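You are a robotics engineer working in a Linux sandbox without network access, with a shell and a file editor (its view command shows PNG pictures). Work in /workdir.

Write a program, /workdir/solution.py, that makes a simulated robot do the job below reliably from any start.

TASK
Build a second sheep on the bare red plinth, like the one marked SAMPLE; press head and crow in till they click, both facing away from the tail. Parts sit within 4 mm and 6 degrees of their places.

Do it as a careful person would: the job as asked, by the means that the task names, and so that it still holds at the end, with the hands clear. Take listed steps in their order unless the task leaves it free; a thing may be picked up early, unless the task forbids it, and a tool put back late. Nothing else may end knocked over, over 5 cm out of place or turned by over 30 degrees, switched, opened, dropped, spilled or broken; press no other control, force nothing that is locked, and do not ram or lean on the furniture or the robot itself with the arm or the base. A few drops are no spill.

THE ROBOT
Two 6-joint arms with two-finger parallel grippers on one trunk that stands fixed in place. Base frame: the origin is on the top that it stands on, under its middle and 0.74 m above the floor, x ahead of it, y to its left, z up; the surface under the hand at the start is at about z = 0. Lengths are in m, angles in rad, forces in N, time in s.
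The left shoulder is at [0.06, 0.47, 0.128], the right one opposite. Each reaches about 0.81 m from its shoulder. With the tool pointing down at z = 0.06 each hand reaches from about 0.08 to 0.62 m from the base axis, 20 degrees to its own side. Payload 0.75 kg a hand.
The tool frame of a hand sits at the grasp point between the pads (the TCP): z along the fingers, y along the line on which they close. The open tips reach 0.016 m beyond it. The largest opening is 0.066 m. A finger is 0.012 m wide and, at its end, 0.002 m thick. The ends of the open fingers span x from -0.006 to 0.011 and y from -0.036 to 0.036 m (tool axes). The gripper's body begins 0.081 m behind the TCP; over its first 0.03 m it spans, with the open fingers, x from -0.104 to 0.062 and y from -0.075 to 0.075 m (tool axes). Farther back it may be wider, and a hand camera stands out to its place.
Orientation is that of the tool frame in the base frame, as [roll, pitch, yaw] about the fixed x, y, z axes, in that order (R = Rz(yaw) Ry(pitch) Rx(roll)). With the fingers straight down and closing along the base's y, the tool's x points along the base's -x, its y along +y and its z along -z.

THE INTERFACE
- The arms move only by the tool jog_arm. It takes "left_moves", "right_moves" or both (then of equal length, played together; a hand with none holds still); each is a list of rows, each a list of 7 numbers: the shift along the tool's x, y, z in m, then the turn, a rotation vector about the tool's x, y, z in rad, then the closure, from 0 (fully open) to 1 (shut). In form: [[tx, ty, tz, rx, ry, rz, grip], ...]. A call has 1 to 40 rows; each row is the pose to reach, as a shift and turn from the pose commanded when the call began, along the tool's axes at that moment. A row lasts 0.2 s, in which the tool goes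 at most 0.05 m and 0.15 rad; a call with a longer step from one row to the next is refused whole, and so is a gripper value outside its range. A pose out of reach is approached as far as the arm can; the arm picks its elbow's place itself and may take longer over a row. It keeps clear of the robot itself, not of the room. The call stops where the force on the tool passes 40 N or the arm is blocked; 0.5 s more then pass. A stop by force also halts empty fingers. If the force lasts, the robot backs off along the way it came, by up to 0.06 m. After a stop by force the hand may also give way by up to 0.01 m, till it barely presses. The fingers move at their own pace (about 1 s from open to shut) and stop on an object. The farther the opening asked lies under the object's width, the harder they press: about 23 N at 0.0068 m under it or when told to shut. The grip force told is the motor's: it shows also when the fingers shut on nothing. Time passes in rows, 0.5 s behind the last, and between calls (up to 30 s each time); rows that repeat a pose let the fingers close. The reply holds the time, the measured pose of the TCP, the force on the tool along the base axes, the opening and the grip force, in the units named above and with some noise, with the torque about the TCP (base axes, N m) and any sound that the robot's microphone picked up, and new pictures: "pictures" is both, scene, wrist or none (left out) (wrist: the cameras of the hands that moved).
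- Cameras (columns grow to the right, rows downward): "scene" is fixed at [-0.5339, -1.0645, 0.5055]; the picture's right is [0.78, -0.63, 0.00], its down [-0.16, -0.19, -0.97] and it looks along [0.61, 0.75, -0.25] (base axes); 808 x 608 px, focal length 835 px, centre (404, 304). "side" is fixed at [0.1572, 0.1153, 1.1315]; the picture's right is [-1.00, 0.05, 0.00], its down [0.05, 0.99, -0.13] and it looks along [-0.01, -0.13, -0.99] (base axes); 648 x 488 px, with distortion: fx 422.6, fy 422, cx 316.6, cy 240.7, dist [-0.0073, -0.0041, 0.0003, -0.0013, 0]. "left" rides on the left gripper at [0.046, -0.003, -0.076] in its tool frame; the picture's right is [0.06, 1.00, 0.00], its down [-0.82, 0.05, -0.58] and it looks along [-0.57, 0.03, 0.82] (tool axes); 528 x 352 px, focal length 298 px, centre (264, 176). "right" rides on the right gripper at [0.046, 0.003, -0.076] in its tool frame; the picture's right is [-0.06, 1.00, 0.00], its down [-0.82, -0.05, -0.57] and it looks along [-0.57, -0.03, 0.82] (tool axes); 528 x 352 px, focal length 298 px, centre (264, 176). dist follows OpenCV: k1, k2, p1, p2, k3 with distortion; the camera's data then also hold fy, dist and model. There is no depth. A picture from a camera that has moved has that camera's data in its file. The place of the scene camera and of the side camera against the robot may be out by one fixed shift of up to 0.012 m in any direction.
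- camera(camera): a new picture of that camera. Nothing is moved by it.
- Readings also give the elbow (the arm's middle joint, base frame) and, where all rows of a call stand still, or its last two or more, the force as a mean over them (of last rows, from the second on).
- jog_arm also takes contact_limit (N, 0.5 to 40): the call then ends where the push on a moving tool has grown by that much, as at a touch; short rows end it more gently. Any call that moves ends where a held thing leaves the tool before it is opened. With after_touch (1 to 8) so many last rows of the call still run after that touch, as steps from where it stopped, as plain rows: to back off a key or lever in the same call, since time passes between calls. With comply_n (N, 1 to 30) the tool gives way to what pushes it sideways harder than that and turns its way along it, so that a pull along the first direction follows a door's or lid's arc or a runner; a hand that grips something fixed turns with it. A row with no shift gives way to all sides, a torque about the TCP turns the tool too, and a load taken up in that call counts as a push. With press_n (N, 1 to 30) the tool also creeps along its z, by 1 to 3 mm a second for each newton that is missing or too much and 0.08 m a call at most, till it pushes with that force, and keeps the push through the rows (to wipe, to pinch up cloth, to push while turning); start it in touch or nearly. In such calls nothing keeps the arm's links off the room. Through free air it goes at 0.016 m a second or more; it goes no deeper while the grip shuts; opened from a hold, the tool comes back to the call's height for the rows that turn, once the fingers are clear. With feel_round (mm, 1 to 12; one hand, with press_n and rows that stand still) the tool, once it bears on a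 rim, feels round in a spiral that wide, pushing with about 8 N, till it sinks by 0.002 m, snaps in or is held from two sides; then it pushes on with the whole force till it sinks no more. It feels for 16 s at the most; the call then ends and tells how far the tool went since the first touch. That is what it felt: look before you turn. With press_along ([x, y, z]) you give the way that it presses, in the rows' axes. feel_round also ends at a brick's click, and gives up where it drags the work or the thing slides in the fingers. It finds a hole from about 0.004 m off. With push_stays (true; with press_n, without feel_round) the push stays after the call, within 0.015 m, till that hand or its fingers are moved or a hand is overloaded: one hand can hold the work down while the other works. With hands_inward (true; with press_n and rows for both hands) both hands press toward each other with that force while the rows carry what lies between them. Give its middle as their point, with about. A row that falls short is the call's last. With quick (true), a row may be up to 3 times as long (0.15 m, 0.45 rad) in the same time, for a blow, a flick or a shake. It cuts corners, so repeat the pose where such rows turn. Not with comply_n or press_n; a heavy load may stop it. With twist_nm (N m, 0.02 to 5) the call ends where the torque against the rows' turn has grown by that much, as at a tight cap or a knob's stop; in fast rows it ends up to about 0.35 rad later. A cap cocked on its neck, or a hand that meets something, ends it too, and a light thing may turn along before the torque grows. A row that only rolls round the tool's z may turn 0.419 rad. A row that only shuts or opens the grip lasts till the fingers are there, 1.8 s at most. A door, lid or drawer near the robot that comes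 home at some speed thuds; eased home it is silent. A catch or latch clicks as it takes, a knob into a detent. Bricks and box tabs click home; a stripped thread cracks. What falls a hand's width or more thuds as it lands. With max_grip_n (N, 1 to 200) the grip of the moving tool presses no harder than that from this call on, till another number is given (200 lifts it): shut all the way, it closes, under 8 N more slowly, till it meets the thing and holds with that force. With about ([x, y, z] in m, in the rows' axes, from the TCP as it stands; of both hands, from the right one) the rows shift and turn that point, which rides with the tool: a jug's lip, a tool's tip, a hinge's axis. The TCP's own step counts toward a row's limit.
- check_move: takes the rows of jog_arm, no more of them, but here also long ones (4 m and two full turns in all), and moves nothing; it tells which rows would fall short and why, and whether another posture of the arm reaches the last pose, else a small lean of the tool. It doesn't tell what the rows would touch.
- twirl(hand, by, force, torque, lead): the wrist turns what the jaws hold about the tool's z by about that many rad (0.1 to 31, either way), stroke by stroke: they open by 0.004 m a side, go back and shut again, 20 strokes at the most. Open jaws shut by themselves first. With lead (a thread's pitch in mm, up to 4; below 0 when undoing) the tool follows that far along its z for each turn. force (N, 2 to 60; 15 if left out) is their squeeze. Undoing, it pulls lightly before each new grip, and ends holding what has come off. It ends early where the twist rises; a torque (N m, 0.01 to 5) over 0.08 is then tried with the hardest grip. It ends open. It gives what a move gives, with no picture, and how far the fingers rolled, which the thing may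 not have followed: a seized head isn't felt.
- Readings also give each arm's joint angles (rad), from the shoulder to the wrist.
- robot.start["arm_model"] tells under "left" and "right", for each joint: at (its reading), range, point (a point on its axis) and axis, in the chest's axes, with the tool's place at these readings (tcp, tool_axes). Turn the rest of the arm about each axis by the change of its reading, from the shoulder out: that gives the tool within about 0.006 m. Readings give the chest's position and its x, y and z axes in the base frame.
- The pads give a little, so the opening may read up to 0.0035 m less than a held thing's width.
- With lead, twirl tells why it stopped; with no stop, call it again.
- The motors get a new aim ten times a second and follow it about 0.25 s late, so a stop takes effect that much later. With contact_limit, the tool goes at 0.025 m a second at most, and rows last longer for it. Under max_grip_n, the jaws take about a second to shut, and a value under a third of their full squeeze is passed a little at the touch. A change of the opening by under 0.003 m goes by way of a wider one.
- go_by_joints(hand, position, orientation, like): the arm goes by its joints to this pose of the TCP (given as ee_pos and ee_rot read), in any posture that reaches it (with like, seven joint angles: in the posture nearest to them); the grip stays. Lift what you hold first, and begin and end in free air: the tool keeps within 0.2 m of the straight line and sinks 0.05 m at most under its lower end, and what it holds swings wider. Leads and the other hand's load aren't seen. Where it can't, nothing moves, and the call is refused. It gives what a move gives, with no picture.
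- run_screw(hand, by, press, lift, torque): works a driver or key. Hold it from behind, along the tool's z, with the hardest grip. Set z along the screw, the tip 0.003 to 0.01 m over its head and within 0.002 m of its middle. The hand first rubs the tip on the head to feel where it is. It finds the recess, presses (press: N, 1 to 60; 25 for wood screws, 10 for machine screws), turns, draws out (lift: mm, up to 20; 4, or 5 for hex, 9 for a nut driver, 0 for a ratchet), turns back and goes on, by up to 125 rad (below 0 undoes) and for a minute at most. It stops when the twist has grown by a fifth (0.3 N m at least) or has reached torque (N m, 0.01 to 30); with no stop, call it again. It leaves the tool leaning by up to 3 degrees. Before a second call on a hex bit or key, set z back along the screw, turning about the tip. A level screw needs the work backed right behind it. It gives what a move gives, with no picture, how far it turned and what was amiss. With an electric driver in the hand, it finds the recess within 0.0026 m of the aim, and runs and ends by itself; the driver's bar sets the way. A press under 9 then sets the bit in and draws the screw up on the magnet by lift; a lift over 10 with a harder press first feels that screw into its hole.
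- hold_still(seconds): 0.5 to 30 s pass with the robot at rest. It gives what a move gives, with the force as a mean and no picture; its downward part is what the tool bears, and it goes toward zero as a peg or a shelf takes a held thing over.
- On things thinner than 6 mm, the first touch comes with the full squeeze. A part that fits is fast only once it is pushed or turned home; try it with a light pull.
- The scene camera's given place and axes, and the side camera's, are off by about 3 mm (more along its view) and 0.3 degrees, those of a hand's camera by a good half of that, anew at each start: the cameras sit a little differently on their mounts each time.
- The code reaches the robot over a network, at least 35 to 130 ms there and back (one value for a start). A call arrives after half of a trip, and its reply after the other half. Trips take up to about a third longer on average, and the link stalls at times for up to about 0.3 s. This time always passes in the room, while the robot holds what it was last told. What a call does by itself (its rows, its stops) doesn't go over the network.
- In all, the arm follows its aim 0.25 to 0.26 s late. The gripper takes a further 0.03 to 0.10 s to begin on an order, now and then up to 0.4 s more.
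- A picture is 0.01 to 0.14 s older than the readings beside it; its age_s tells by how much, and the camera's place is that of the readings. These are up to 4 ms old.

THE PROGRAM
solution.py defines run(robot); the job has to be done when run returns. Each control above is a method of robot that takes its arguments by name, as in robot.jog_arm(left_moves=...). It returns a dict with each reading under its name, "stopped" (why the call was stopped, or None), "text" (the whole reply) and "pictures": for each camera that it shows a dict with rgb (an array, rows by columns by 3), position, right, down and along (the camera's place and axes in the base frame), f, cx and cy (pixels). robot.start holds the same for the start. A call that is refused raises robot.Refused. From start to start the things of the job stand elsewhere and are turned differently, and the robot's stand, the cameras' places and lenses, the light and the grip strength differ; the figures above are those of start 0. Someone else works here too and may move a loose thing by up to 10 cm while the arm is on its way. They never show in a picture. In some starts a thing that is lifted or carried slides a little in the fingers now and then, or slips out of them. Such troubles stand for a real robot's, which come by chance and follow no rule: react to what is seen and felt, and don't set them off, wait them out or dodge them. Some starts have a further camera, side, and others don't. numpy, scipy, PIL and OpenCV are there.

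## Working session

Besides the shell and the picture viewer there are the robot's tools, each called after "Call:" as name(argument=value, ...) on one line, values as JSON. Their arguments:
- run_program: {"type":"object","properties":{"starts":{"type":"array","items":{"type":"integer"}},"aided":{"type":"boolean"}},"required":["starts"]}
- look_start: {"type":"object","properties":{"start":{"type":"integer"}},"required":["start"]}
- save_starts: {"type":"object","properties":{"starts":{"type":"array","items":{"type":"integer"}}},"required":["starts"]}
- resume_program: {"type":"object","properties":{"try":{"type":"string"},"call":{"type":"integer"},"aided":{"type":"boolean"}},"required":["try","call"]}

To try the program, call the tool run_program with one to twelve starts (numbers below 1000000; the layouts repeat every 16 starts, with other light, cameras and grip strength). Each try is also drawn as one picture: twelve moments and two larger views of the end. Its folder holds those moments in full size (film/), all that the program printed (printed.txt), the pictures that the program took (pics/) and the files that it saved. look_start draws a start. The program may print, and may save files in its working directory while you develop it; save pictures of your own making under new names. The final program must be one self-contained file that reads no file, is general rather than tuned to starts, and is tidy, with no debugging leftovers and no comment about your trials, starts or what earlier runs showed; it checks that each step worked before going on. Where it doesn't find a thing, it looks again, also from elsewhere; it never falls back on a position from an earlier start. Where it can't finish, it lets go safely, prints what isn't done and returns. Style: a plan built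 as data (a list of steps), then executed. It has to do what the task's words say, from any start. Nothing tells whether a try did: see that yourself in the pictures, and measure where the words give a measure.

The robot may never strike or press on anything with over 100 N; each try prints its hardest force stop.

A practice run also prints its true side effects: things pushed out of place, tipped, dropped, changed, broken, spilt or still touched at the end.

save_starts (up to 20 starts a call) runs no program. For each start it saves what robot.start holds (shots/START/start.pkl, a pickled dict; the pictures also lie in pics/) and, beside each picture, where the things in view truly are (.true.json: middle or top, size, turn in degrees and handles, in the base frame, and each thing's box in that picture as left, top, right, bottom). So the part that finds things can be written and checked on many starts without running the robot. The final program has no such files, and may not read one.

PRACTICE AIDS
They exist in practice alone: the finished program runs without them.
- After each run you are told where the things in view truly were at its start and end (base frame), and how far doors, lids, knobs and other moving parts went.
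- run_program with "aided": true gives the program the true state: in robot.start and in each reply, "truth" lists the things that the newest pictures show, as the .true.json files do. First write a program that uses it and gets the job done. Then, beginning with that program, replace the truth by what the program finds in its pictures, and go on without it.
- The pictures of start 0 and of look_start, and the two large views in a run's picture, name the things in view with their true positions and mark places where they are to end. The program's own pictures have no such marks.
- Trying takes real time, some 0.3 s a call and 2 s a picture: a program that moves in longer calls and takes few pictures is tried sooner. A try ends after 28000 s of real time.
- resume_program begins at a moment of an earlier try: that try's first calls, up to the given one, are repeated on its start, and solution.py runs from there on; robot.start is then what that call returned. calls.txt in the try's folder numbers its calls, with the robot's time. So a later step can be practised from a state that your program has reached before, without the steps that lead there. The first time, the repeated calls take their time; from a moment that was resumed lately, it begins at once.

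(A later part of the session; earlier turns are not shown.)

```bash
cd /workdir; cat src/f_world.py src/g_space.py
```

```text
# ------------------------------------------------------------- calibration

CAMERA_DOUBT = spread(0.15, np.array([0.6, 0.6, 1.2]))


class Calibration:
    """A Kalman filter for the joints' reading errors and the places of upright landmarks."""

    def __init__(self, arms, landmarks):
        self.slots = {arm: np.arange(7) + 7 * k for k, arm in enumerate(arms)}
        self.slots.update({thing: np.arange(3) + 7 * len(arms) + 3 * k for k, thing in enumerate(landmarks)})
        sigmas = [0.5, 0.8, 0.8, 2.5, 2.5, 2.5, 0.05] * len(arms)
        self.P = np.diag(np.r_[np.array(sigmas) * DEG, np.ones(3 * len(landmarks))] ** 2)
        self.x, self.placed = np.zeros(len(self.P)), set()

    def camera(self, view, x):
        return view.arm.tool_at(view.q, x[self.slots[view.arm]]) @ view.arm.mount

    def slopes(self, function, x, slots):
        J, base = np.zeros((6, len(x))), function(x)
        for k in slots:
            J[:, k] = between(base, function(x + 1e-5 * np.eye(len(x))[k])) / 1e-5
        return J

    def refresh(self, view):
        """Give a view the best present pose of its camera, and that pose's covariance."""
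        J = self.slopes(lambda x: self.camera(view, x), self.x, self.slots[view.arm])
        view.T, view.doubt = self.camera(view, self.x), CAMERA_DOUBT + J @ self.P @ J.T

    def learn(self, thing, sighting):
        view, mine = sighting.view, self.slots[thing]
        A = carry(sighting.T)
        K = np.linalg.inv(sighting.H + np.linalg.inv(A @ CAMERA_DOUBT @ A.T))
        H, g = sighting.H - sighting.H @ K @ sighting.H, sighting.g - sighting.H @ K @ sighting.g
        best = np.linalg.solve(H + 1e-2 * np.eye(6), g)

        def expected(x):
            return inv(self.camera(view, x)) @ pose(rz(x[mine[2]]), (*x[mine[:2]], 0))

        for moved in [False] * (thing in self.placed) + [True]:
            start, P = self.x.copy(), self.P.copy()
            if moved:
                T = view.T @ sighting.T
                start[mine], P[mine], P[:, mine] = (*T[:2, 3], heading(T)), 0, 0
                P[mine, mine] = 1
            x, prior = start, np.linalg.inv(P)
            for _ in range(3):
                J = self.slopes(expected, x, [*mine, *self.slots[view.arm]])
                miss = best - between(sighting.T, expected(x))
                x = x + np.linalg.solve(prior + J.T @ H @ J, prior @ (start - x) + J.T @ H @ miss)
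            miss = best - between(sighting.T, expected(x))
            if miss @ H @ miss + (x - start) @ prior @ (x - start) < 20:
                self.x, self.P = x, np.linalg.inv(prior + J.T @ H @ J)
                self.placed.add(thing)
                view.arm.errors = x[self.slots[view.arm]]
                self.refresh(view)
                return


# ------------------------------------------------------------------- world

@dataclass(eq=False)
class Thing:
    """T is in the base frame, or in that of the thing or arm that it is on.

    A thing with rests can lie in any way, most likely in one of those; the others stand upright.
    A part belongs at a seat on its host, and is home once it is known to be fast there.
    """
    name: str
    shape: Shape
    colour: str
    mark: str
    rests: tuple = ()
    symmetry: int = 1
    T: np.ndarray = None
    on: object = None
    host: object = None
    seat: np.ndarray = None
    home: bool = False
    sighting: Sighting = None
    lost: bool = False

    @property
    def pose(self):
        if self.on is None:
            return self.T
        return (self.on.tool if isinstance(self.on, Arm) else self.on.pose) @ self.T

    def put(self, T, on=None):
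        self.on, self.sighting, self.lost, self.home = on, None, False, False
        self.T = T if on is None else inv(on.tool if isinstance(on, Arm) else on.pose) @ T

    def fixed_to(self, other):
        return self is other or self.home and self.on.fixed_to(other)

    @property
    def misfit(self):
        """Its pose in the frame of its seat."""
        return inv(self.host.pose @ self.seat) @ self.pose

    @property
    def middle(self):
        return apply(self.pose, self.shape.middle)

    @property
    def bottom(self):
        return apply(self.pose, self.shape.points)[:, 2].min()


def lying(up):
    """An orientation in which the given axis of a thing points up."""
    up = unit(np.array(up, float))
    return turn(unit(np.cross(up, UP)) * angle(up, UP))


def around(centres, radius, inside=True):
    """A test for places: are they within a radius of one of the centres, or of none?"""
    return lambda places: inside == (norm(places[:, None, :2] - np.reshape(centres, (-1, 3))[:, :2]) < radius).any(1)


RESTS = {"head": tuple(lying((-0.382, side * 0.839, 0.388)) for side in (-1, 1)),
         "crow": tuple(lying((0.125, side * 0.991, 0.035)) for side in (-1, 1)),
         "leg": (rx(np.pi / 2),),
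         "body": tuple(rx(k * np.pi / 2) for k in range(4))}


class World:
    """What is known of the things on the bench."""

    def __init__(self, arms):
        self.rack = Thing("rack", RACK, "wood", "black", symmetry=4)
        self.block = Thing("block", BLOCK, "wood", "hole", symmetry=2)
        self.sample = Thing("sample", SAMPLE, "red", "black")
        self.plinth = Thing("plinth", PLINTH, "red", "hole", symmetry=2)
        self.lantern = Thing("lantern", LANTERN, "black", "black")
        self.body = Thing("body", BODY, "wool", "hole", host=self.plinth, seat=BODY_SEAT)
        self.head, self.crow = (Thing(name, shape, "black", "black", RESTS[name], host=self.body, seat=socket(name))
                                for name, shape in (("head", HEAD), ("crow", CROW)))
        self.legs = [Thing("leg", LEG, "black", "black", T=shift(x * MM, y * MM, RACK_FLOOR * MM), on=self.rack,
                           home=True, host=self.plinth, seat=leg_seat(k)) for k, (x, y) in enumerate(RACK_HOLES)]
        self.trunk = Thing("trunk", TRUNK, "other", "other", T=shift())
        self.fittings = Thing("fittings", FITTINGS, "other", "other")
        self.loose = [self.rack, self.sample, self.plinth, self.block, self.body, self.lantern, self.head, self.crow]
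        self.parts = [*self.legs, self.body, self.head, self.crow]
        self.arms, self.foreseen = arms, []
        self.calibration = Calibration(arms, [self.rack, self.sample, self.plinth, self.block])
        self.corner, self.rng = np.array([0.65, 0.55]), np.random.default_rng(0)

    @property
    def things(self):
        def known(thing):
            return thing.T is not None and (not isinstance(thing.on, Thing) or known(thing.on))
        return list(filter(known, [*self.loose, *self.legs, self.trunk, self.fittings, *self.foreseen]))

    def place(self, part):
        """The pose that a part has, or will have, in its seat."""
        host = part.host
        return (host.pose if host.host in (None, host.on) else self.place(host)) @ part.seat

    @contextlib.contextmanager
    def foreseeing(self, part):
        """Count on the parts that go in before a part, as if they were in their places already."""
        earlier = [other for other in self.parts[:self.parts.index(part)] if other.on is not other.host]
        self.foreseen = [replace(other, T=self.place(other), on=None) for other in earlier]
        try:
            yield
        finally:
            self.foreseen = []

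    def whole(self, thing):
        """The shape of a thing with all that is fixed to it."""
        fixed = [solid.moved(inv(thing.pose) @ part.pose if thing.T is not None else part.T)
                 for part in self.parts if part is not thing and part.fixed_to(thing) for solid in part.shape.solids]
        return Shape(thing.shape.solids + fixed) if fixed else thing.shape

    def others(self, thing, view):
        """The things that may hide a thing in a view."""
        return [(other.shape, other.pose) for other in self.things if not other.fixed_to(thing) and not other.lost
                and not (isinstance(other.on, Arm) and other.on is not view.arm)]

    def unclaimed(self, thing, view, colours, border):
        """The part of a view in which no other thing shows one of the colours."""
        taken = np.zeros_like(view.free)
        for shape, T in self.others(thing, view):
            for solid in shape.solids:
                if solid.colour in colours:
                    view.paint(taken, solid, inv(view.T) @ T, 1)
        return view.free * (1 - cv2.dilate(taken, np.ones((border, border), np.uint8)))

    def on_bench(self, places):
        return ((places[:, :2] > (0.03, -0.45)) & (places[:, :2] < self.corner + 0.03)).all(1)

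    def floor_at(self, places):
        """The height of the flat top under each place."""
        floor = np.zeros(len(places))
        for thing in (self.block, self.rack, self.plinth):
            if thing.T is not None:
                over = (np.abs(apply(inv(thing.pose), places)[:, :2]) < thing.shape.high[:2]).all(1)
                floor[over] = thing.shape.high[2]
        return floor

    def convincing(self, thing, fit, least):
        return fit.support > least and fit.matched() > (45 if thing.rests else 110) * least and (
            fit.share(thing.mark) > 0.8 * least)

    def accept(self, thing, fit):
        """Take a fit as the thing's place. What a new calibration shifts is shifted with it."""
        for sighting in fit.sightings:
            if thing in self.calibration.slots and sighting.matches.sum() > 40:
                self.calibration.learn(thing, sighting)
        last = fit.sightings[-1]
        while thing.home:
            thing, last = thing.on, replace(last, T=last.T @ inv(thing.T))
        thing.put(last.view.T @ last.T, thing.on)
        if thing.on is None:
            thing.sighting = last
        for other in self.loose + self.legs:
            if other.sighting:
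                self.calibration.refresh(other.sighting.view)
                other.T = other.sighting.view.T @ other.sighting.T
        if self.rack.T is not None:
            self.fittings.T = shift(*self.rack.T[:2, 3])
            self.corner = self.rack.T[:2, 3] + WALLS

    def in_sight(self, thing, view):
        """How many contour samples of a thing a view should show."""
        back = inv(view.T)
        others = [(shape, back @ P) for shape, P in self.others(thing, view)]
        return len(contour(self.whole(thing), back @ thing.pose, view, others).points)

    def prior(self, thing, T, degrees, millimetres):
        """A pose and its covariance, given how a thing can turn and slide on what bears it."""
        if isinstance(thing.on, Arm):
            A = carry(shift(*-PAD) @ thing.T)
            creep = max(0.8, millimetres - 3)
            pinched = A @ spread(np.array([0.25, 1, 0.25]) * degrees, np.array([creep, 0.4, creep])) @ A.T
            slide, spin = np.r_[0, 0, 0, T[2, :3] * millimetres * MM], np.r_[UP * degrees * DEG, 0, 0, 0]
            return T, pinched + np.outer(slide, slide) + np.outer(spin, spin)
        if thing.home or thing.on is None and not thing.rests:
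            height = (inv(self.plinth.pose) @ T)[2, 3] if thing.home else 0
            return upright(T, height), level_spread(T, (0.02, 0.02, degrees), (millimetres, millimetres, 0.1))
        if thing.on:
            misfit = inv(self.place(thing)) @ T
            T = self.place(thing) @ pose(rz(heading(misfit)), UP * misfit[2, 3])
            return T, level_spread(T, (1.5, 1.5, degrees), (0.7, 0.7, millimetres))
        return T, level_spread(T, (degrees / 2, degrees / 2, degrees), (millimetres, millimetres, millimetres / 2))

    def refit(self, thing, views, degrees=4, millimetres=8, T=None, starts=1):
        """Fit a thing near where it is thought to be; a poor fit is begun again from poses round about."""
        for view in views:
            self.calibration.refresh(view)
            if thing.on and not thing.home:
                view.doubt = spread(0.05, 0.3)
        T, doubt = self.prior(thing, thing.pose if T is None else T, degrees, millimetres)
        shape, others, best = self.whole(thing), self.others(thing, views[-1]), None
        for start in range(starts):
            first = nudge(T, np.linalg.cholesky(doubt) @ self.rng.normal(size=6) * 1.3) if start else T
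            fit = fit_pose(shape, T, views, doubt, (12, 8, 6, 4, 3, 2, 2), others, first)
            if best is None or fit.support > best.support + 0.02:
                best = fit
            if best.support > 0.78:
                break
        return best

    def search(self, thing, views, where=None, least=0.45):
        """The best fit of a thing in the views, at the places that pass the test where; None if none convinces."""
        masks = []
        for view in views:
            self.calibration.refresh(view)
            masks.append(self.unclaimed(thing, view, (thing.colour, "other"), 5))
            masks[-1][[0, -1]], masks[-1][:, [0, -1]] = 0, 0
        count = 6000 if thing.rests else 1500
        known = 0.0 if thing.T is None else heading(thing.T)
        orientations = turn((known + self.rng.uniform(-np.pi, np.pi, (count, 1)) / thing.symmetry) * UP)
        if thing.rests:
            tumbles = Rotation.random(count // 2, random_state=self.rng).as_matrix()
            orientations = orientations @ np.concatenate([self.rng.choice(thing.rests, count // 2), tumbles])

        def allowed(places):
            return self.on_bench(places) & (where(places) if where else True)

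        guesses = [thing.pose] if thing.T is not None else []
        guesses += propose(self.whole(thing), thing.colour, views, masks, orientations, allowed,
                           self.floor_at if thing.rests else None, self.rng)
        fits = [self.refit(thing, views, 24 if thing.rests else 10, 10, T) for T in guesses]
        if fits and thing is self.body:
            best = max(fits, key=lambda fit: fit.merit).T
            fits += [self.refit(thing, views, 5, 3, best @ flip) for flip in BODY_FLIPS[:3 if thing.rests else 1]]
        fits = [fit for fit in fits if self.convincing(thing, fit, least) and allowed(fit.T[None, :3, 3])[0]]
        return max(fits, key=lambda fit: fit.merit, default=None)

    def notice(self, view):
        """Bring the upright things in a view up to date, and with them the calibration."""
        for thing in self.loose:
            self.calibration.refresh(view)
            if thing.T is None or thing.lost or thing.rests or thing.on or self.in_sight(thing, view) < 60:
                continue
            fit = self.refit(thing, [view])
            if fit.support < 0.65:
                fit = self.search(thing, [view], around([thing.middle], 0.13))
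            if fit and fit.support > 0.55:
                self.accept(thing, fit)


# ------------------------------------------------------------- free space

MARGIN = 0.02
PARKING = {"left": pose(DOWN, (0.33, 0.41, 0.32)), "right": pose(DOWN, (0.33, -0.47, 0.32))}


@functools.cache
def hand_balls(gap):
    """Balls that cover the hand, in the tool's frame: their centres and radii."""
    centres, radii = [], []
    for shape, spacing, radius in ((fingers(1), 0.0025, 0), (knuckles(1), 0.006, 0.002), (PALM, 0.012, 0.005)):
        points = np.vstack([shape.skin(spacing)[0], shape.points])
        if shape is not PALM:
            points[:, 1] += np.sign(points[:, 1]) * (gap - 1) / 2 * MM
        centres.append(points)
        radii.append(np.full(len(points), float(radius)))
    return np.vstack(centres), np.concatenate(radii)


def link_balls(hand, q):
    """Balls that cover the arm from the crank of the upper arm to the hand."""
    elbow, wrist, T = skeleton(hand, q)
    crank = SHOULDERS[hand] + (rz(q[0]) @ ry(q[1]))[:, 2] * 0.3
    centres = np.vstack([crank, np.linspace(elbow, wrist, 9), wrist + 0.04 * T[:3, 2]])
    return centres, np.r_[0.035, 0.045, 0.03, 0.03, 0.03, 0.03, 0.04, 0.042, 0.045, 0.045, 0.045]


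@functools.cache
def parked_arm(hand):
    centres, radii = link_balls(hand, joints_for(hand, PARKING[hand]))
    tool = apply(PARKING[hand], np.vstack([PALM.points, fingers(WIDE).points]))
    forearm = (centres[:, None] + radii[:, None, None] * sphere_points(30)).reshape(-1, 3)
    return Shape([Solid("other", points / MM) for points in (tool, forearm)])


class Space:
    """The room round one arm while the other is parked, with the spared things left out."""

    def __init__(self, world, arm, spared=(), floor=0.0):
        self.arm, self.corner, self.floor = arm, world.corner, floor
        self.things = [t for t in world.things if t not in spared and t.on is not arm]
        found = [(thing.shape, thing.pose) for thing in self.things]
        found += [(parked_arm(other.hand), shift()) for other in world.arms if other is not arm]
        self.obstacles = [(shape, inv(T)) for shape, T in found]
        self.middles = np.array([apply(T, shape.middle) for shape, T in found])
        self.radii = np.array([shape.radius for shape, _ in found])

    def balls_clearance(self, centres, radii, horizon):
        low, high = (centres - radii[:, None]).min(0), (centres + radii[:, None]).max(0)
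        least = min(horizon, *(self.corner - high[:2]), low[2] - self.floor)
        for k in np.nonzero(norm(self.middles - self.middles.clip(low, high)) < self.radii + horizon)[0]:
            shape, back = self.obstacles[k]
            least = min(least, shape.clearance(apply(back, centres), radii, horizon))
        return least

    def thing_clearance(self, shape, T, horizon=MARGIN):
        points = shape.skin(shape.radius / 14)[0]
        return self.balls_clearance(apply(T, points), np.zeros(len(points)), horizon)

    def clearance(self, q, gap=None, horizon=MARGIN, laden=True):
        """How far arm, hand and load are from everything, at the joint readings q."""
        q = q + self.arm.offsets(q)
        T, load = skeleton(self.arm.hand, q)[2], self.arm.load
        centres, radii = hand_balls(round(self.arm.gap if gap is None else gap))
        return min(self.balls_clearance(apply(T, centres), radii, horizon),
                   self.balls_clearance(*link_balls(self.arm.hand, q), horizon),
                   self.thing_clearance(load.shape, T @ load.T, horizon) if load and laden else horizon)

    def reaches(self, T, gap, horizon=MARGIN, laden=False):
        """The hand's clearance at a tool pose; negative also where that is out of reach."""
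        q = self.arm.joints(T)
        return self.clearance(q, gap, horizon, laden) if joint_room(q) > 0.03 else -1

    def raised(self, q, height, back=0.0):
        """Joint angles with the tool drawn back and lifted to a height, as far as the joints allow."""
        T = self.arm.tool_at(q) @ shift(z=-back)
        T[2, 3] = max(T[2, 3], height)
        return self.arm.joints(T).clip(JOINT_LOW + 0.02, JOINT_HIGH - 0.02)

    def detours(self, a, b):
        yield []
        heights = [self.arm.tool_at(q)[2, 3] for q in (a, b)]
        for rise in (0, 0.04, 0.09, 0.15, 0.22):
            top = max(heights) + rise
            middle = [self.raised((a + b) / 2, top)]
            yield middle
            for backs in ((0, 0), (0.06, 0), (0, 0.06), (0.06, 0.06)):
                first, last = ([self.raised(q, z + (top - z) * t, back) for t in (0.01 if back else 0.5, 1)]
                               for q, z, back in zip((a, b), heights, backs))
                yield first + last[::-1]
                yield first + middle + last[::-1]
        rng = np.random.default_rng(0)
        for attempt in range(200):
            size = (0.1 + attempt / 200) * np.array([0.5, 0.4, 0.4, 0.6, 0.6, 0.6])
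            first, last = ([self.raised(q, z + rng.uniform(0, 0.05), rng.uniform(0, 0.08)),
                            self.raised(q + size * rng.normal(size=6), z + rng.uniform(0.05, 0.25))]
                           for q, z in zip((a, b), heights))
            yield first + last[::-1]

    def route(self, a, b):
        """Joint angles that lead from a to b with a margin, which tapers toward close ends."""
        if joint_room(b) < 0 or self.clearance(b) < 0:
            raise Setback(f"no room for the {self.arm.hand} arm")
        ends = [(self.arm.tool_at(q)[:3, 3], self.clearance(q) - 2 * MM) for q in (a, b)]

        def clear(q, taper):
            place = self.arm.tool_at(q)[:3, 3]
            margins = [min(room + taper * norm(place - p), 5 * MM + 0.6 * taper * norm(place - p)) for p, room in ends]
            return self.clearance(q) >= min(0.9 * MARGIN, *margins)

        for taper, tries in ((0.2, 51), (0.05, 51), (0.1, None)):
            for vias in itertools.islice(self.detours(a, b), tries):
                marks = np.vstack([np.linspace(p, q, 2 + int(np.abs(q - p) @ [40, 40, 30, 15, 15, 8]))
                                   for p, q in zip([a, *vias], [*vias, b])])
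                if all(clear(q, taper) for q in marks[np.argsort(np.arange(len(marks)) * 0.382 % 1)]):
                    return [q for q in vias for _ in range(2)] + [b]
        raise Setback(f"no free way for the {self.arm.hand} arm")

    def hidden(self, eye, points, spared):
        """The share of the points that the things, but for the spared ones, hide from an eye."""
        covered = np.zeros(len(points), bool)
        for thing, (shape, back) in itertools.zip_longest(self.things, self.obstacles):
            seen = apply(back, eye), apply(back, points)
            for solid in () if thing in spared else shape.solids:
                covered |= solid.hides(*seen)
        return covered.mean()

    def viewpoint(self, points, distance, spared=(), apart_from=(), lowest=0.0):
        """The cost and joint angles of a clear view of the points, from a direction unlike the given ones."""
        arm, target, options = self.arm, points.mean(0), []
        ray = arm.mount[:3, :3] @ GAZE
        for azimuth, tilt, far in itertools.product(np.arange(24) * 15, range(-40, 31, 10), (1, 1.25)):
            R = rz(azimuth * DEG) @ ry(-tilt * DEG) @ DOWN
            T = pose(R, target - R @ (arm.mount[:3, 3] + far * distance * ray))
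            q, line = arm.joints(T), R @ ray
            if joint_room(q) > 0.06 and T[2, 3] > lowest:
                likeness_of_views = sum(max(0, 0.7 - angle(line, other)) for other in apart_from)
                cost = 0.15 * np.abs(q - arm.q) @ [2, 2, 2, 1, 1, 0.7] + angle(line, -UP) ** 2 + far
                options.append((cost + 4 * likeness_of_views, q, apply(T, arm.mount[:3, 3])))
        best, best_cost = None, np.inf
        for cost, q, eye in sorted(options, key=lambda option: option[0]):
            if cost < best_cost and self.clearance(q) >= MARGIN:
                cost += 4 * self.hidden(eye, points, spared)
                if cost < best_cost:
                    best, best_cost = q, cost
        return best_cost, best
```

```bash
cd /workdir; cat src/h_grips.py src/j_plan.py
```

```text
# ------------------------------------------------------------------- grips

@dataclass
class Grip:
    """The tool's pose in a thing's frame; the thing's width there and the opening to come with, in mm."""
    T: np.ndarray
    width: float
    opening: float
    cost: float = 0.0


def pinch(centre, R):
    """The tool pose with the pads on a centre, given in mm, pointing down the z axis of R."""
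    return pose(R @ DOWN, np.array(centre) * MM - R @ DOWN @ PAD)


def round_grips(T, frame, width, slopes, cost=0.0):
    """Grips across the z axis of a frame on a thing at T; the slope is the tool's from that axis.

    With a slope over 0 the camera is on the side to which the axis points.
    """
    up = (T @ frame)[2, :3]
    level = np.arctan2(up[1], up[0])
    sides = np.arange(24) * 15 if abs(up[2]) > 0.85 else np.add.outer((0, 180), (-24, -12, 0, 12, 24)).ravel()
    for side, slope in itertools.product(sides, slopes):
        R = rz(level + side * DEG) @ ry(slope * DEG)
        if up @ R[:, 2] > 0.3:
            for play, shallow, extra in ((14, 1.5, 0), (9, 1.5, 0.2), (9, 3.5, 0.6)):
                yield Grip(frame @ pinch(shallow * R[:, 2], R), width, width + play, cost + extra)


def top_grips(centre, width, opening, slopes=(0, 10, -10, 20, -20), axes=np.eye(3)):
    """Grips from above that close along a thing's y axis."""
    for side, slope in itertools.product((0, np.pi), slopes):
        yield Grip(pinch(centre, axes @ rz(side) @ ry(slope * DEG)), width, opening, abs(slope) / 30)


def fitting_grips(name, T):
    """Grips on a part at T that leave it free to go into its place."""
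    if name == "body":
        for x in (0, 8, -8):
            yield from (replace(g, cost=g.cost + abs(x) / 20) for g in top_grips((x, 0, 35), 57, WIDE))
            for side in (-1, 1):
                yield from top_grips((x, side * 4, 30), 60, WIDE, axes=rx(-side * np.pi / 2))
    elif name == "leg":
        for slope in (0, -12, 60, 70):
            yield from round_grips(T, shift(z=66 * MM), 10, [slope], abs(slope) / 40)
    else:
        for height in {"head": (8, 10), "crow": (2, 3.5)}[name]:
            yield from round_grips(T, shift(z=height * MM), {"head": 22, "crow": 16}[name], range(0, 91, 5))


def turning_grips(name):
    """Grips from above on head or crow, also askew for places that are far off."""
    centre, width, opening = {"head": ((14, 0, 28), 25.5, 40), "crow": ((-1, 0, 27), 18, 34)}[name]
    for askew in (0, 14, -14):
        for grip in top_grips(centre, width, opening, axes=rx(askew * DEG)):
            yield replace(grip, cost=grip.cost + abs(askew) / 10)


def carrying_grips(name, T):
    """Grips that only serve to move a part at T."""
    if name == "body":
        yield from fitting_grips(name, T)
        return
    waists = {"leg": [((0, 0, z), 0, 10, abs(z - 40) / 50) for z in (14, 40, 66)],
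              "head": [((0, 0, 9), 0, 22, 0), ((14, 0, 27.4), 107.5, 26.5, 0.1), ((0, 0, -8), 0, 8, 0.4)],
              "crow": [((0, 0, 2), 0, 16, 0), ((-14, 0, 21.2), 68.3, 20.5, 0.2), ((-37, 0, 14.8), 67.1, 8, 0.4),
                       ((0, 0, -8), 0, 8, 0.4), ((16, 0, 39.8), 50, 17, 0.6)]}
    for centre, pitch, width, cost in waists[name]:
        yield from round_grips(T, pose(ry(pitch * DEG), np.array(centre) * MM), width, range(-170, 181, 10), cost)


def centred(T, grip):
    """Where a thing at T in the tool's frame gets to as the fingers shut on it."""
    G = T @ grip.T
    centre = apply(G, PAD)
    axis = np.cross(G[:3, 1], (0, 1, 0))
    return shift(centre[0], 0, centre[2]) @ pose(turn(axis)) @ shift(*-centre) @ T


# ---------------------------------------------------------------- choosing

STANDOFF = 0.045


def effort(arm, q):
    """The cost of a posture: more near the joints' ends and far from the present one."""
    return 3 * max(0.0, 0.3 - joint_room(q)) + 0.03 * np.abs(q - arm.q).sum() if joint_room(q) > 0.05 else np.inf


def crowding(space, poses, enough=1 * MM):
    """The cost of passing some tool poses, each with its opening: more where there is little room."""
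    room = 8 * MM
    for T, gap in poses:
        room = min(room, space.reaches(T, gap, 8 * MM))
        if room < enough:
            return np.inf
    return 2 * MM / max(room, 0.7 * MM) - 0.25


def way_in(T, grip):
    """The tool poses and openings on the way to a grip at T, and up from it."""
    return [(T, grip.width + 5), (T, grip.opening), (T @ shift(z=-0.012), grip.opening),
            (T @ shift(z=-0.025), grip.opening), (T @ shift(z=-STANDOFF), WIDE), (shift(z=0.04) @ T, grip.opening)]


def floor_under(thing):
    """The bench's height as it is seen at a thing that lies on it."""
    return thing.bottom if abs(thing.bottom) < 5 * MM else 0.0


def best_goal(world, arm, thing, grip, held, goals, enough=1 * MM):
    """The cost and pose of the best of the goals for a thing that lies at held in the tool."""
    space, best = Space(world, arm, [thing]), (np.inf, None)
    options = [(cost + effort(arm, arm.joints(goal @ inv(held))), goal) for goal, cost in goals]
    for cost, goal in sorted(options, key=lambda option: option[0]):
        if cost >= best[0]:
            break
        T = goal @ inv(held)
        poses = [T, shift(z=0.02) @ T, shift(z=0.045) @ T, shift(z=0.09) @ T, T @ shift(z=-0.02), T @ shift(z=-STANDOFF)]
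        cost += crowding(space, [(P, grip.opening) for P in poses], enough)
        if cost < best[0] and space.thing_clearance(thing.shape, shift(z=0.022) @ goal, 3 * MM) > 0:
            best = cost, goal
    return best


def best_grip(world, thing, grips, goals, enough=1 * MM):
    """The cost, arm and grip with which a thing is best taken to one of the goals."""
    spaces = {arm: Space(world, arm, floor=floor_under(thing)) for arm in world.arms}
    outlook = min((cost for _, cost in goals), default=0) + 0.5
    queue = sorted((grip.cost + arm.reluctance + effort(arm, arm.joints(thing.pose @ grip.T)) + outlook, k, 0, arm, grip)
                   for k, (grip, arm) in enumerate(itertools.product(grips, world.arms)))
    while queue and queue[0][0] < np.inf:
        cost, k, stage, arm, grip = heapq.heappop(queue)
        if stage == 0:
            cost += crowding(spaces[arm], way_in(thing.pose @ grip.T, grip), enough)
        elif stage == 1:
            cost += best_goal(world, arm, thing, grip, inv(grip.T), goals)[0] - outlook
        else:
            return cost, arm, grip
        heapq.heappush(queue, (cost, k, stage + 1, arm, grip))
    return np.inf, None, None


def free_spots(world, thing):
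    """Goals on the bench at which a part lies in the open, within the left arm's reach."""
    with world.foreseeing(thing):
        space, spots = Space(world, world.arms[0], [thing], floor=-1), []
    for x, y in itertools.product(np.arange(0.12, 0.56, 0.025), np.arange(-0.16, 0.42, 0.025)):
        near, high = (space.balls_clearance(np.array([[x, y, z]]), np.zeros(1), 0.13) for z in (0.01, 0.14))
        reach, way = (norm(place[:2] - (x, y)) for place in (SHOULDERS["left"], thing.middle))
        if near > thing.shape.radius + 0.005 and reach > 0.24 and way > 0.03:
            spots.append((15 * max(0, 0.08 - near) + 10 * (0.13 - high) + 8 * max(0, reach - 0.52) + way, x, y))
    chosen = []
    for cost, x, y in sorted(spots):
        if all(np.hypot(x - a, y - b) > 0.07 for _, a, b in chosen):
            chosen.append((cost, x, y))
    goals = []
    for R, k in itertools.product(RESTS[thing.name][:1 if thing is world.body else 2], range(12)):
        R = rz(k * np.pi / 6) @ R
        middle, lift = R @ thing.shape.middle, 2 * MM - (thing.shape.points @ R[2]).min()
        goals += [(pose(R, (x - middle[0], y - middle[1], lift)), cost) for cost, x, y in chosen[:10]]
    return goals


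# -------------------------------------------------------------------- plan

@dataclass(frozen=True)
class Step:
    """A step is worked on till it is done; one that isn't needed is passed over after its attempts."""
    text: str
    act: object
    done: object
    attempts: int = 10
    needed: bool = True


def plan_for(builder):
    world = builder.world

    def steps_for(part, name):
        yield Step(f"put {name} in place", lambda: builder.fit(part), lambda: part.on is part.host)
        if part.name in SOCKETS:
            yield Step(f"turn {name} away from the tail", lambda: builder.fit(part), lambda: faces_ahead(part))
        yield Step(f"press {name} home", lambda: builder.press(part), lambda: part.home)

    def ready_step(part):
        return Step(f"lay the {part.name} ready", lambda: builder.lay_ready(part), lambda: part in builder.ready, 4, False)

    names = ["leg 1", "leg 2", "leg 3", "leg 4", "the body", "the head", "the crow"]
    return [Step("lift the arms", builder.lift_arms, lambda: builder.lifted),
            Step("find the things", builder.survey, lambda: all(t.T is not None or t.rests for t in world.loose)),
            ready_step(world.head),
            ready_step(world.crow),
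            *[step for part, name in zip(world.parts, names) for step in steps_for(part, name)],
            Step("clear the hands", builder.clear_hands, lambda: builder.clear)]


def execute(builder, plan):
    """Work on the first step that isn't done, till all are done or a needed one has used up its attempts."""
    tried, upset = Counter(), False
    while step := next((s for s in plan if not s.done() and (s.needed or tried[s] < s.attempts)), None):
        tried[step] += 1
        if tried[step] > step.attempts:
            builder.give_up()
            print("Not done:", "; ".join(s.text for s in plan[plan.index(step):-1] or [step]))
            return
        try:
            if upset:
                builder.recover()
                tried[step] -= 1
            else:
                step.act()
            upset = False
        except Setback as setback:
            print(f"{step.text}: {setback}")
            upset = True
    print("The second sheep is built.")


def run(robot):
    builder = Builder(robot)
    execute(builder, plan_for(builder))
```

```bash
cd /workdir; cat src/i_builder.py
```

```text
# ------------------------------------------------------------------ skills

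SURVEY = {"left": [(0.30, 0.30), (0.48, 0.22), (0.42, 0.0), (0.17, 0.05), (0.30, -0.12)],
          "right": [(0.32, -0.28), (0.44, -0.17), (0.17, -0.14)]}
SEARCH = list(itertools.product((0.14, 0.33, 0.52), (-0.28, -0.1, 0.08, 0.26, 0.42)))
SAFE_HEIGHT = 0.265


@dataclass(frozen=True)
class Joint:
    """How a kind of part goes into its place; lengths are in mm."""
    sunk: float     # the length of the overlap of pin and hole
    proud: float    # how far over its seat the part stays until it clicks
    let_go: float   # the height over its seat at which it is let go
    slack: float    # how far over its seat a part without a click may seem to be
    room: float     # the height over its seat at which the fingers must still be free
    aside: float    # how far aside it waits, so that the camera sees past it
    push: float     # the force, in N, with which it may be urged into its hole
    top: tuple      # where to press it


JOINTS = {"leg": Joint(LEG_DEPTH, 0, -1, 5, 0, 14, 14, (0, 0, LEG_LENGTH)),
          "body": Joint(15, 0, -1, 2.5, 0, 75, 11, (4, 0, BODY_TOP)),
          "head": Joint(PEG_LENGTH, 5.5, 5.5, 0, 6, 0, 11, (0, 0, 48)),
          "crow": Joint(PEG_LENGTH, 1.5, 4.5, 0, 8, 0, 11, (-0.5, 0, 39.2))}
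TOUCH = 8           # N, as read with the joints' friction
PROBES = [(0, 0), (0, 0), (1.5, 0), (-1.5, 0), (0, 1.5), (0, -1.5), (3, 0), (-3, 0)]


def in_hole(part):
    misfit = part.misfit
    square = angle(misfit[:3, 2], UP) < 10 * DEG and (part.name != "body" or abs(misfit[1, 0]) < 0.15)
    return square and norm(misfit[:2, 3]) < 4 * MM and abs(misfit[2, 3]) < (JOINTS[part.name].sunk - 2) * MM


def faces_ahead(part):
    return abs(heading(part.misfit)) < (6 if part.home else 3) * DEG


def settle(part, clicked=False):
    """Take a part to rest in its hole at the turn that it has; the body fits either way round."""
    if part.name == "body" and part.misfit[0, 0] < 0:
        part.seat = part.seat @ pose(rz(np.pi))
    proud = JOINTS[part.name].proud
    turned = pose(rz(heading(part.misfit)), UP * (0 if clicked else proud) * MM)
    part.put(part.host.pose @ part.seat @ turned, part.host)
    part.home = clicked and proud > 0


class Builder:
    def __init__(self, robot):
        self.left, self.right = self.arms = [Arm(robot, "left"), Arm(robot, "right")]
        self.world = World(self.arms)
        self.active, self.lifted, self.clear = None, False, False
        self.ready, self.placed, self.misses = set(), set(), Counter()

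    # ---- moving

    def travel(self, arm, q):
        if self.active not in (None, arm):
            self.park(self.active)
        self.active, self.clear = arm, False
        arm.follow(Space(self.world, arm).route(arm.aim, q))

    def park(self, arm):
        arm.follow(Space(self.world, arm).route(arm.aim, arm.joints(PARKING[arm.hand])))

    def lift_arms(self):
        for arm in (self.right, self.left):
            arm.sync()
            arm.open()
            T, shoulder = arm.tool, SHOULDERS[arm.hand]
            if arm is self.right and T[1, 3] > -0.2:
                T[:2, 3] = shoulder[:2] + 0.42 * unit(T[:2, 3] - shoulder[:2])
            T[2, 3] = max(T[2, 3], 0.31)
            arm.slide(T, 0.04)
        self.right.follow([self.right.joints(PARKING["right"])])
        self.active, self.lifted = self.left, True

    def clear_hands(self):
        for arm in self.arms:
            self.park(arm)
        self.active, self.clear = None, True

    # ---- looking

    def snap(self, arm):
        view = arm.snap()
        if arm.grey is None:
            arm.grey = view.grey
        if arm.mount_support < 0.7 and view.gap > 60 and arm.load is None:
            arm.fit_mount(view)
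        arm.mask_fingers(view)
        self.world.calibration.refresh(view)
        return view

    def look(self, points, distance, arms=None, spared=(), **options):
        """A view of some points by the hand that gets the best one; None if no hand gets any."""
        choices = []
        for arm in arms or self.arms:
            cost, q = Space(self.world, arm).viewpoint(np.array(points, float), distance, spared, **options)
            choices.append((cost + 2 * (arm.load is not None) + 0.5 * (arm is not self.active), q, arm))
        _, q, arm = min(choices, key=lambda choice: choice[0])
        if q is None:
            return None
        self.travel(arm, q)
        view = self.snap(arm)
        self.world.notice(view)
        return view

    def spot(self, thing, view, **options):
        """Search a view for a thing whose place is not known. A small one stays lost till it is seen closely."""
        fit = view and self.world.search(thing, [view], **options)
        if fit:
            self.world.accept(thing, fit)
            thing.lost = bool(thing.rests)
        return bool(fit)

    def survey(self):
        for arm in self.arms:
            for x, y in SURVEY[arm.hand]:
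                missing = [thing for thing in self.world.loose if thing.T is None]
                if arm is self.left or missing:
                    view = self.look([(x, y, 0)], 0.4, [arm], lowest=SAFE_HEIGHT)
                    for thing in missing:
                        self.spot(thing, view)
        for thing in self.world.loose:
            if thing.T is None and not thing.rests:
                self.locate(thing)

    def sweep(self, thing):
        """Views in which to look for a thing: from two sides where it was, then all over the bench."""
        places, lines = list(SEARCH), []
        if thing.T is not None:
            last = thing.middle[:2]
            places = [last, last] + sorted(places, key=lambda place: norm(place - last))
        known = all(t.T is not None and not t.lost for t in (self.world.sample, self.world.lantern, self.world.plinth))
        for place in places:
            scatter = self.world.rng.normal(size=2) * 0.02
            view = self.look([(*place + scatter, 0.01)], 0.3 if known else 0.4, spared=[thing], apart_from=lines[-1:],
                             lowest=0.15 if known else SAFE_HEIGHT)
            if view:
                lines.append(view.line)
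                yield view

    def locate(self, thing):
        if not any(self.spot(thing, view) for view in self.sweep(thing)):
            raise Setback(f"the {thing.name} can't be found")

    def find(self, thing):
        """Close views of a small thing that lies about; every likely blot is looked at closely."""
        refuted = []
        if thing.T is not None and (views := self.inspect(thing)):
            return views
        for view in self.sweep(thing):
            if self.spot(thing, view, where=around(refuted, 0.03, False), least=0.33):
                if views := self.inspect(thing):
                    return views
                refuted.append(thing.T[:3, 3])
        raise Setback(f"the {thing.name} can't be found")

    def inspect(self, thing):
        """Two close views from different sides, if they show the thing and not another small one."""
        world, views, near = self.world, [], around([thing.middle], 0.07)
        points = apply(thing.pose, thing.shape.skin(0.008)[0])
        for _ in range(2):
            view = self.look(points, 0.17 + thing.shape.radius / 2, [views[0].arm] if views else None, [thing],
                             apart_from=[view.line for view in views])
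            views += [view] if view else []
        thing.lost = True
        fit = views and world.search(thing, views, near, 0.47)
        if not fit:
            return []
        for rival in world.parts:
            if rival.rests and rival.shape is not thing.shape and (rival.T is None or rival.lost) and fit.support < 0.75:
                other = world.search(rival, views, around([fit.T[:3, 3]], 0.035), fit.support)
                if other and other.merit > fit.merit:
                    world.accept(rival, other)
                    return []
        world.accept(thing, fit)
        return views

    def track(self, thing, views, degrees=3, millimetres=4):
        """Bring a thing's place up to date; if the last view should show it, it must be about where it was."""
        if self.world.in_sight(thing, views[-1]) < (20 if thing.host else 40):
            return
        fit = self.world.refit(thing, views, degrees, millimetres, starts=8)
        if fit.support < 0.5:
            while thing.home and thing.on is thing.host:
                thing = thing.on
            thing.lost = True
            raise Setback(f"the {thing.name} is not where it was")
        self.world.accept(thing, fit)

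    def examine(self, thing, view):
        """See how a part sits on its host. One that needs no click is home if it lies in its seat."""
        joint = JOINTS[thing.name]
        self.track(thing.host, [view])
        self.track(thing, [view], 6, 2.5)
        if not in_hole(thing):
            thing.lost = True
            raise Setback(f"the {thing.name} is not in its hole")
        if not joint.proud and thing.misfit[2, 3] < joint.slack * MM and angle(thing.misfit[:3, 2], UP) < 5 * DEG:
            thing.T, thing.home = thing.seat, True

    # ---- handling

    def grasp(self, arm, thing, grip, views=()):
        arm.open()
        arm.held_by, arm.clicked = grip, False
        self.travel(arm, arm.joints(thing.pose @ grip.T @ shift(z=-STANDOFF)))
        view = self.snap(arm)
        if thing.on is None:
            self.track(thing, [*views, view])
        else:
            self.track(thing.on, [view])
        T = thing.pose @ grip.T
        if crowding(Space(self.world, arm, floor=floor_under(thing)), way_in(T, grip), -2.5 * MM) == np.inf:
            raise Setback(f"no room for the fingers at the {thing.name}")
        arm.open(grip.opening)
        arm.slide(T @ shift(z=-0.008))
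        arm.arrive(T, -T[:3, 2])
        self.track(thing, [self.snap(arm)], 3, 1.5)
        if norm(apply(arm.tool, PAD) - apply(thing.pose @ grip.T, PAD)) > 1.5 * MM:
            arm.arrive(thing.pose @ grip.T, -T[:3, 2])
        arm.set_grip(1)
        if not -4 < arm.gap - grip.width < 1.5:
            raise Setback(f"the fingers shut to {arm.gap:.0f} mm on the {thing.name}")
        arm.taken_from = shift(z=2 * MM) @ thing.pose if thing.on is None else None
        thing.put(thing.pose, arm)
        thing.T, arm.load = centred(thing.T, grip), thing

    def pick_up(self, arm, thing, grip, views=()):
        socketed = thing.on is self.world.body
        self.grasp(arm, thing, grip, views)
        if socketed:
            arm.heave(0.004)
            if arm.clicked:
                self.release(arm, thing.host)
                raise Setback(f"the {thing.name} clicked before it was turned")
        arm.slide(shift(z=0.04) @ arm.target)
        self.check_load(arm, self.snap(arm), 3 if thing.name == "leg" else 7)

    def check_load(self, arm, view, degrees=4):
        """See that the load is still held, and how it lies in the fingers."""
        world, thing = self.world, arm.load
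        if not arm.holds:
            raise Setback(f"the {thing.name} slipped out")
        view.free = world.unclaimed(thing, view, ["hole"], 9)
        fit = world.refit(thing, [view], degrees, 2.5, starts=8)
        if fit.support < 0.72:
            slid = world.refit(thing, [view], 12, 7, starts=20)
            fit = slid if slid.support > fit.support + 0.06 else fit
        if fit.support > 0.4:
            world.accept(thing, fit)

    def over(self, arm, place, height):
        """The tool pose that holds the load so many mm over a place."""
        return shift(*place[:3, 2] * height * MM) @ place @ inv(arm.load.T)

    def lower(self, arm, T, goal, push=TOUCH):
        """Lower the tool to goal mm over the pose T, or till it sticks against a push; tells where it got."""
        def height(tool):
            return (tool[2, 3] - T[2, 3]) / MM

        while height(arm.tool) > goal + 0.5 and height(arm.tool) - height(arm.target) < 1.3 * push:
            before = height(arm.tool)
            arm.slide(shift(z=(height(arm.target) - 2) * MM) @ T, 0.004)
            if before - height(arm.tool) < 0.8 and arm.force[2] > push:
                break
        return height(arm.tool)

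    def release(self, arm, host):
        """Take the pressure off, let go and draw back."""
        thing, arm.load = arm.load, None
        thing.put(thing.pose, host)
        try:
            arm.relax()
            arm.open(arm.held_by.opening)
            arm.slide(arm.target @ shift(z=-STANDOFF))
            arm.open()
        finally:
            if host:
                settle(thing, arm.clicked)

    def put_down(self, arm):
        """Lay the load on a free spot of the bench, or else where it came from."""
        thing = arm.load
        spots = free_spots(self.world, thing) + [(arm.taken_from, 5)] * (arm.taken_from is not None)
        for enough in (-1 * MM, -3 * MM):
            goal = best_goal(self.world, arm, thing, arm.held_by, thing.T, spots, enough)[1]
            if goal is not None:
                break
        else:
            raise Setback(f"no place to put the {thing.name} down")
        self.travel(arm, arm.joints(shift(z=0.04) @ goal @ inv(thing.T)))
        self.check_load(arm, self.snap(arm))
        T = goal @ inv(thing.T)
        arm.slide(shift(z=0.006) @ T)
        self.lower(arm, T, -6)
        self.release(arm, None)
        thing.rests = RESTS[thing.name]

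    def empty_hands(self, keep=None):
        for arm in self.arms:
            if arm.load not in (None, keep):
                self.put_down(arm)

    def seats(self, thing):
        """The goals for a part on its host: a round pin goes in at any turn, and can be turned later."""
        wrong = 10 if thing in self.placed else 1
        turns = {"leg": [(a, 0) for a in range(0, 360, 15)], "body": [(0, 0), (180, 0)]}.get(
            thing.name, [(a, wrong * (0.5 * (a != 0) + abs(a) / 450)) for a in range(-165, 166, 15)])
        lifted = self.world.place(thing) @ shift(z=JOINTS[thing.name].room * MM)
        return [(lifted @ pose(rz(a * DEG)), cost) for a, cost in turns]

    def fitting_grip(self, thing):
        grips = turning_grips(thing.name) if thing.on is thing.host else fitting_grips(thing.name, thing.pose)
        return best_grip(self.world, thing, list(grips), self.seats(thing))

    def move_aside(self, thing, views):
        """Lay a part in the open, if need be with a grip that brushes past its neighbours; tells if there is one."""
        grips, spots = list(carrying_grips(thing.name, thing.pose)), free_spots(self.world, thing)
        for enough in (1 * MM, -1.5 * MM):
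            _, arm, grip = best_grip(self.world, thing, grips, spots, enough)
            if arm:
                self.pick_up(arm, thing, grip, views)
                self.put_down(arm)
                return True
        return False

    def lay_ready(self, thing):
        """See that head or crow can be taken once the sheep stands; if not, move it now."""
        self.empty_hands()
        views = self.find(thing)
        with self.world.foreseeing(thing):
            cost = self.fitting_grip(thing)[0]
        if cost < 2.5 or not self.move_aside(thing, views):
            self.ready.add(thing)

    def fetch(self, thing):
        """Take a part so that it can go into its place; if it lies badly for that, move it first."""
        if thing.fixed_to(thing.host):
            raise Setback(f"the {thing.name} is fast")
        views = self.find(thing) if thing.rests and thing.on is None else []
        if thing.name == "leg" and thing.pose[2, 2] < -0.1:
            thing.put(thing.pose @ pose(rx(np.pi), UP * LEG_LENGTH * MM))
        if views and in_hole(thing):
            settle(thing)
            return None
        _, arm, grip = self.fitting_grip(thing)
        if arm:
            self.pick_up(arm, thing, grip, views)
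        elif thing.on is thing.host or not self.move_aside(thing, views):
            raise Setback(f"no grip on the {thing.name}")
        return arm

    def fit(self, thing):
        """Put a part into its place, short of any click. One that faces the wrong way is lifted out and turned."""
        world, joint, host = self.world, JOINTS[thing.name], thing.host
        looks = [(22, host)] if thing is world.body or thing.on is host else [(75, world.plinth), (22, host)]
        self.empty_hands(keep=thing)
        arm = thing.on if isinstance(thing.on, Arm) else self.fetch(thing)
        if arm is None:
            return
        goal = best_goal(world, arm, thing, arm.held_by, thing.T, self.seats(thing), -1.5 * MM)[1]
        if goal is None:
            self.put_down(arm)
            return
        seat = inv(host.pose) @ goal @ shift(z=-joint.room * MM)
        for height, seen in looks:
            spots = [self.over(arm, host.pose @ seat, joint.sunk + height) @ shift(y=side * joint.aside * MM)
                     for side in (1, -1)]
            space = Space(world, arm)
            self.travel(arm, arm.joints(max(spots, key=lambda T: space.reaches(T, arm.gap, 8 * MM, laden=True))))
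            view = self.snap(arm)
            self.track(seen, [view], 3, 6 if seen is world.plinth else 3)
            self.check_load(arm, view)
        self.thread(arm, seat)
        self.placed.add(thing)
        self.release(arm, host)
        view = thing is world.body and self.look(apply(thing.pose, BODY.skin(0.015)[0]), 0.19, [arm], [thing])
        self.examine(thing, view or self.snap(arm))

    def thread(self, arm, seat):
        """Line the load up over its hole and lower it in."""
        thing, joint, host = arm.load, JOINTS[arm.load.name], arm.load.host
        probe = np.array(PROBES[self.misses[thing] % len(PROBES)]) * MM
        seat, tip = shift(*probe) @ seat, UP * thing.shape.low[2]
        for height in (18, 11):
            arm.slide(self.over(arm, host.pose @ seat, joint.sunk + height))
        arm.arrive(self.over(arm, host.pose @ seat, joint.sunk + 3.5), UP, apply(thing.T, tip))
        T = self.over(arm, host.pose @ seat, 0)
        if self.lower(arm, T, joint.sunk - 6, joint.push) > joint.sunk - 4:
            self.misses[thing] += 1
            raise Setback(f"the {thing.name} did not enter its hole")
        self.lower(arm, T, joint.let_go)

    def press(self, thing):
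        """Press a part home with the fingertips; where it is far off, the hand leans back toward its shoulder."""
        world, joint, options = self.world, JOINTS[thing.name], []
        for arm, a, lean in itertools.product(self.arms, range(0, 360, 90), (0, 10, 20, 30)):
            if thing is not world.crow or a % 180:
                across = thing.pose[:3, :3].T @ unit(np.cross(thing.middle - SHOULDERS[arm.hand], UP))
                tips = pinch(joint.top, turn(across * lean * DEG) @ rz(a * DEG)) @ shift(z=PAD[2] - FINGERTIP)
                T = shift(z=0.005) @ thing.pose @ tips
                cost = arm.reluctance + lean / 10 + max(effort(arm, arm.joints(shift(z=z) @ T)) for z in (0, 0.03))
                options.append((cost + crowding(Space(world, arm), [(T, 4), (shift(z=0.03) @ T, WIDE)]), arm, tips))
        cost, arm, tips = min(options, key=lambda option: option[0])
        if cost == np.inf:
            raise Setback(f"no way to press the {thing.name}")
        self.travel(arm, arm.joints(shift(z=0.035) @ thing.pose @ tips))
        self.examine(thing, self.snap(arm))
        if thing.home or joint.proud and not faces_ahead(thing):
            return
        T, drift, arm.clicked = thing.pose @ tips, np.zeros(3), False
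        arm.open(4)
        arm.slide(shift(z=0.012) @ T)
        arm.arrive(shift(z=0.004) @ T, UP)
        most = min(arm.force[2] + (30 if joint.proud else 15), 35)
        for depth in np.arange(0, 46, 2) * MM:
            arm.slide(shift(*drift - depth * UP) @ T, 0.004)
            drift[:2] -= 0.8 * (apply(arm.tool, PAD) - apply(T, PAD))[:2]
            if arm.clicked or arm.force[2] > most:
                break
        settle(thing, arm.clicked)
        arm.slide(shift(z=0.035) @ T)
        arm.open()
        if not thing.home:
            self.examine(thing, self.snap(arm))
        if not thing.home:
            raise Setback(f"the {thing.name} did not go home")

    def back_off(self, arm):
        """Get the hand into free air, upward or backward, and make its commanded pose known."""
        space = Space(self.world, arm)
        for _ in range(3):
            if space.clearance(arm.q) < 0.008:
                if arm.load is None and arm.held_by and 6 < arm.gap < arm.held_by.opening:
                    arm.open(arm.held_by.opening)
                ways = [UP] if arm.load else [UP, -arm.tool[:3, 2]]
                way = max(ways, key=lambda way: sum(
                    space.reaches(shift(*way * far) @ arm.tool, arm.gap) for far in (0.01, 0.02, 0.03)))
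                arm.slide(shift(*way * 0.03) @ arm.tool)
        if not arm.synced:
            arm.sync()

    def recover(self):
        """After a setback: draw back, and look again for whatever is lost."""
        arm, world = self.active, self.world
        if arm is None:
            return
        if arm.load and not arm.holds:
            thing, arm.load = arm.load, None
            thing.put(shift(z=-thing.bottom) @ thing.pose)
            thing.lost = True
        self.back_off(arm)
        if arm.load is None:
            arm.open()
        for thing in world.loose + world.legs:
            if thing.lost and thing.host and thing.T is not None:
                thing.put(thing.pose)
                thing.rests, thing.lost = RESTS[thing.name], True
            elif thing.lost:
                self.locate(thing)

    def give_up(self):
        """Put down what is held and clear the hands, as far as that can be done."""
        for act in (self.recover, self.empty_hands, self.clear_hands):
            with contextlib.suppress(Setback):
                act()
```

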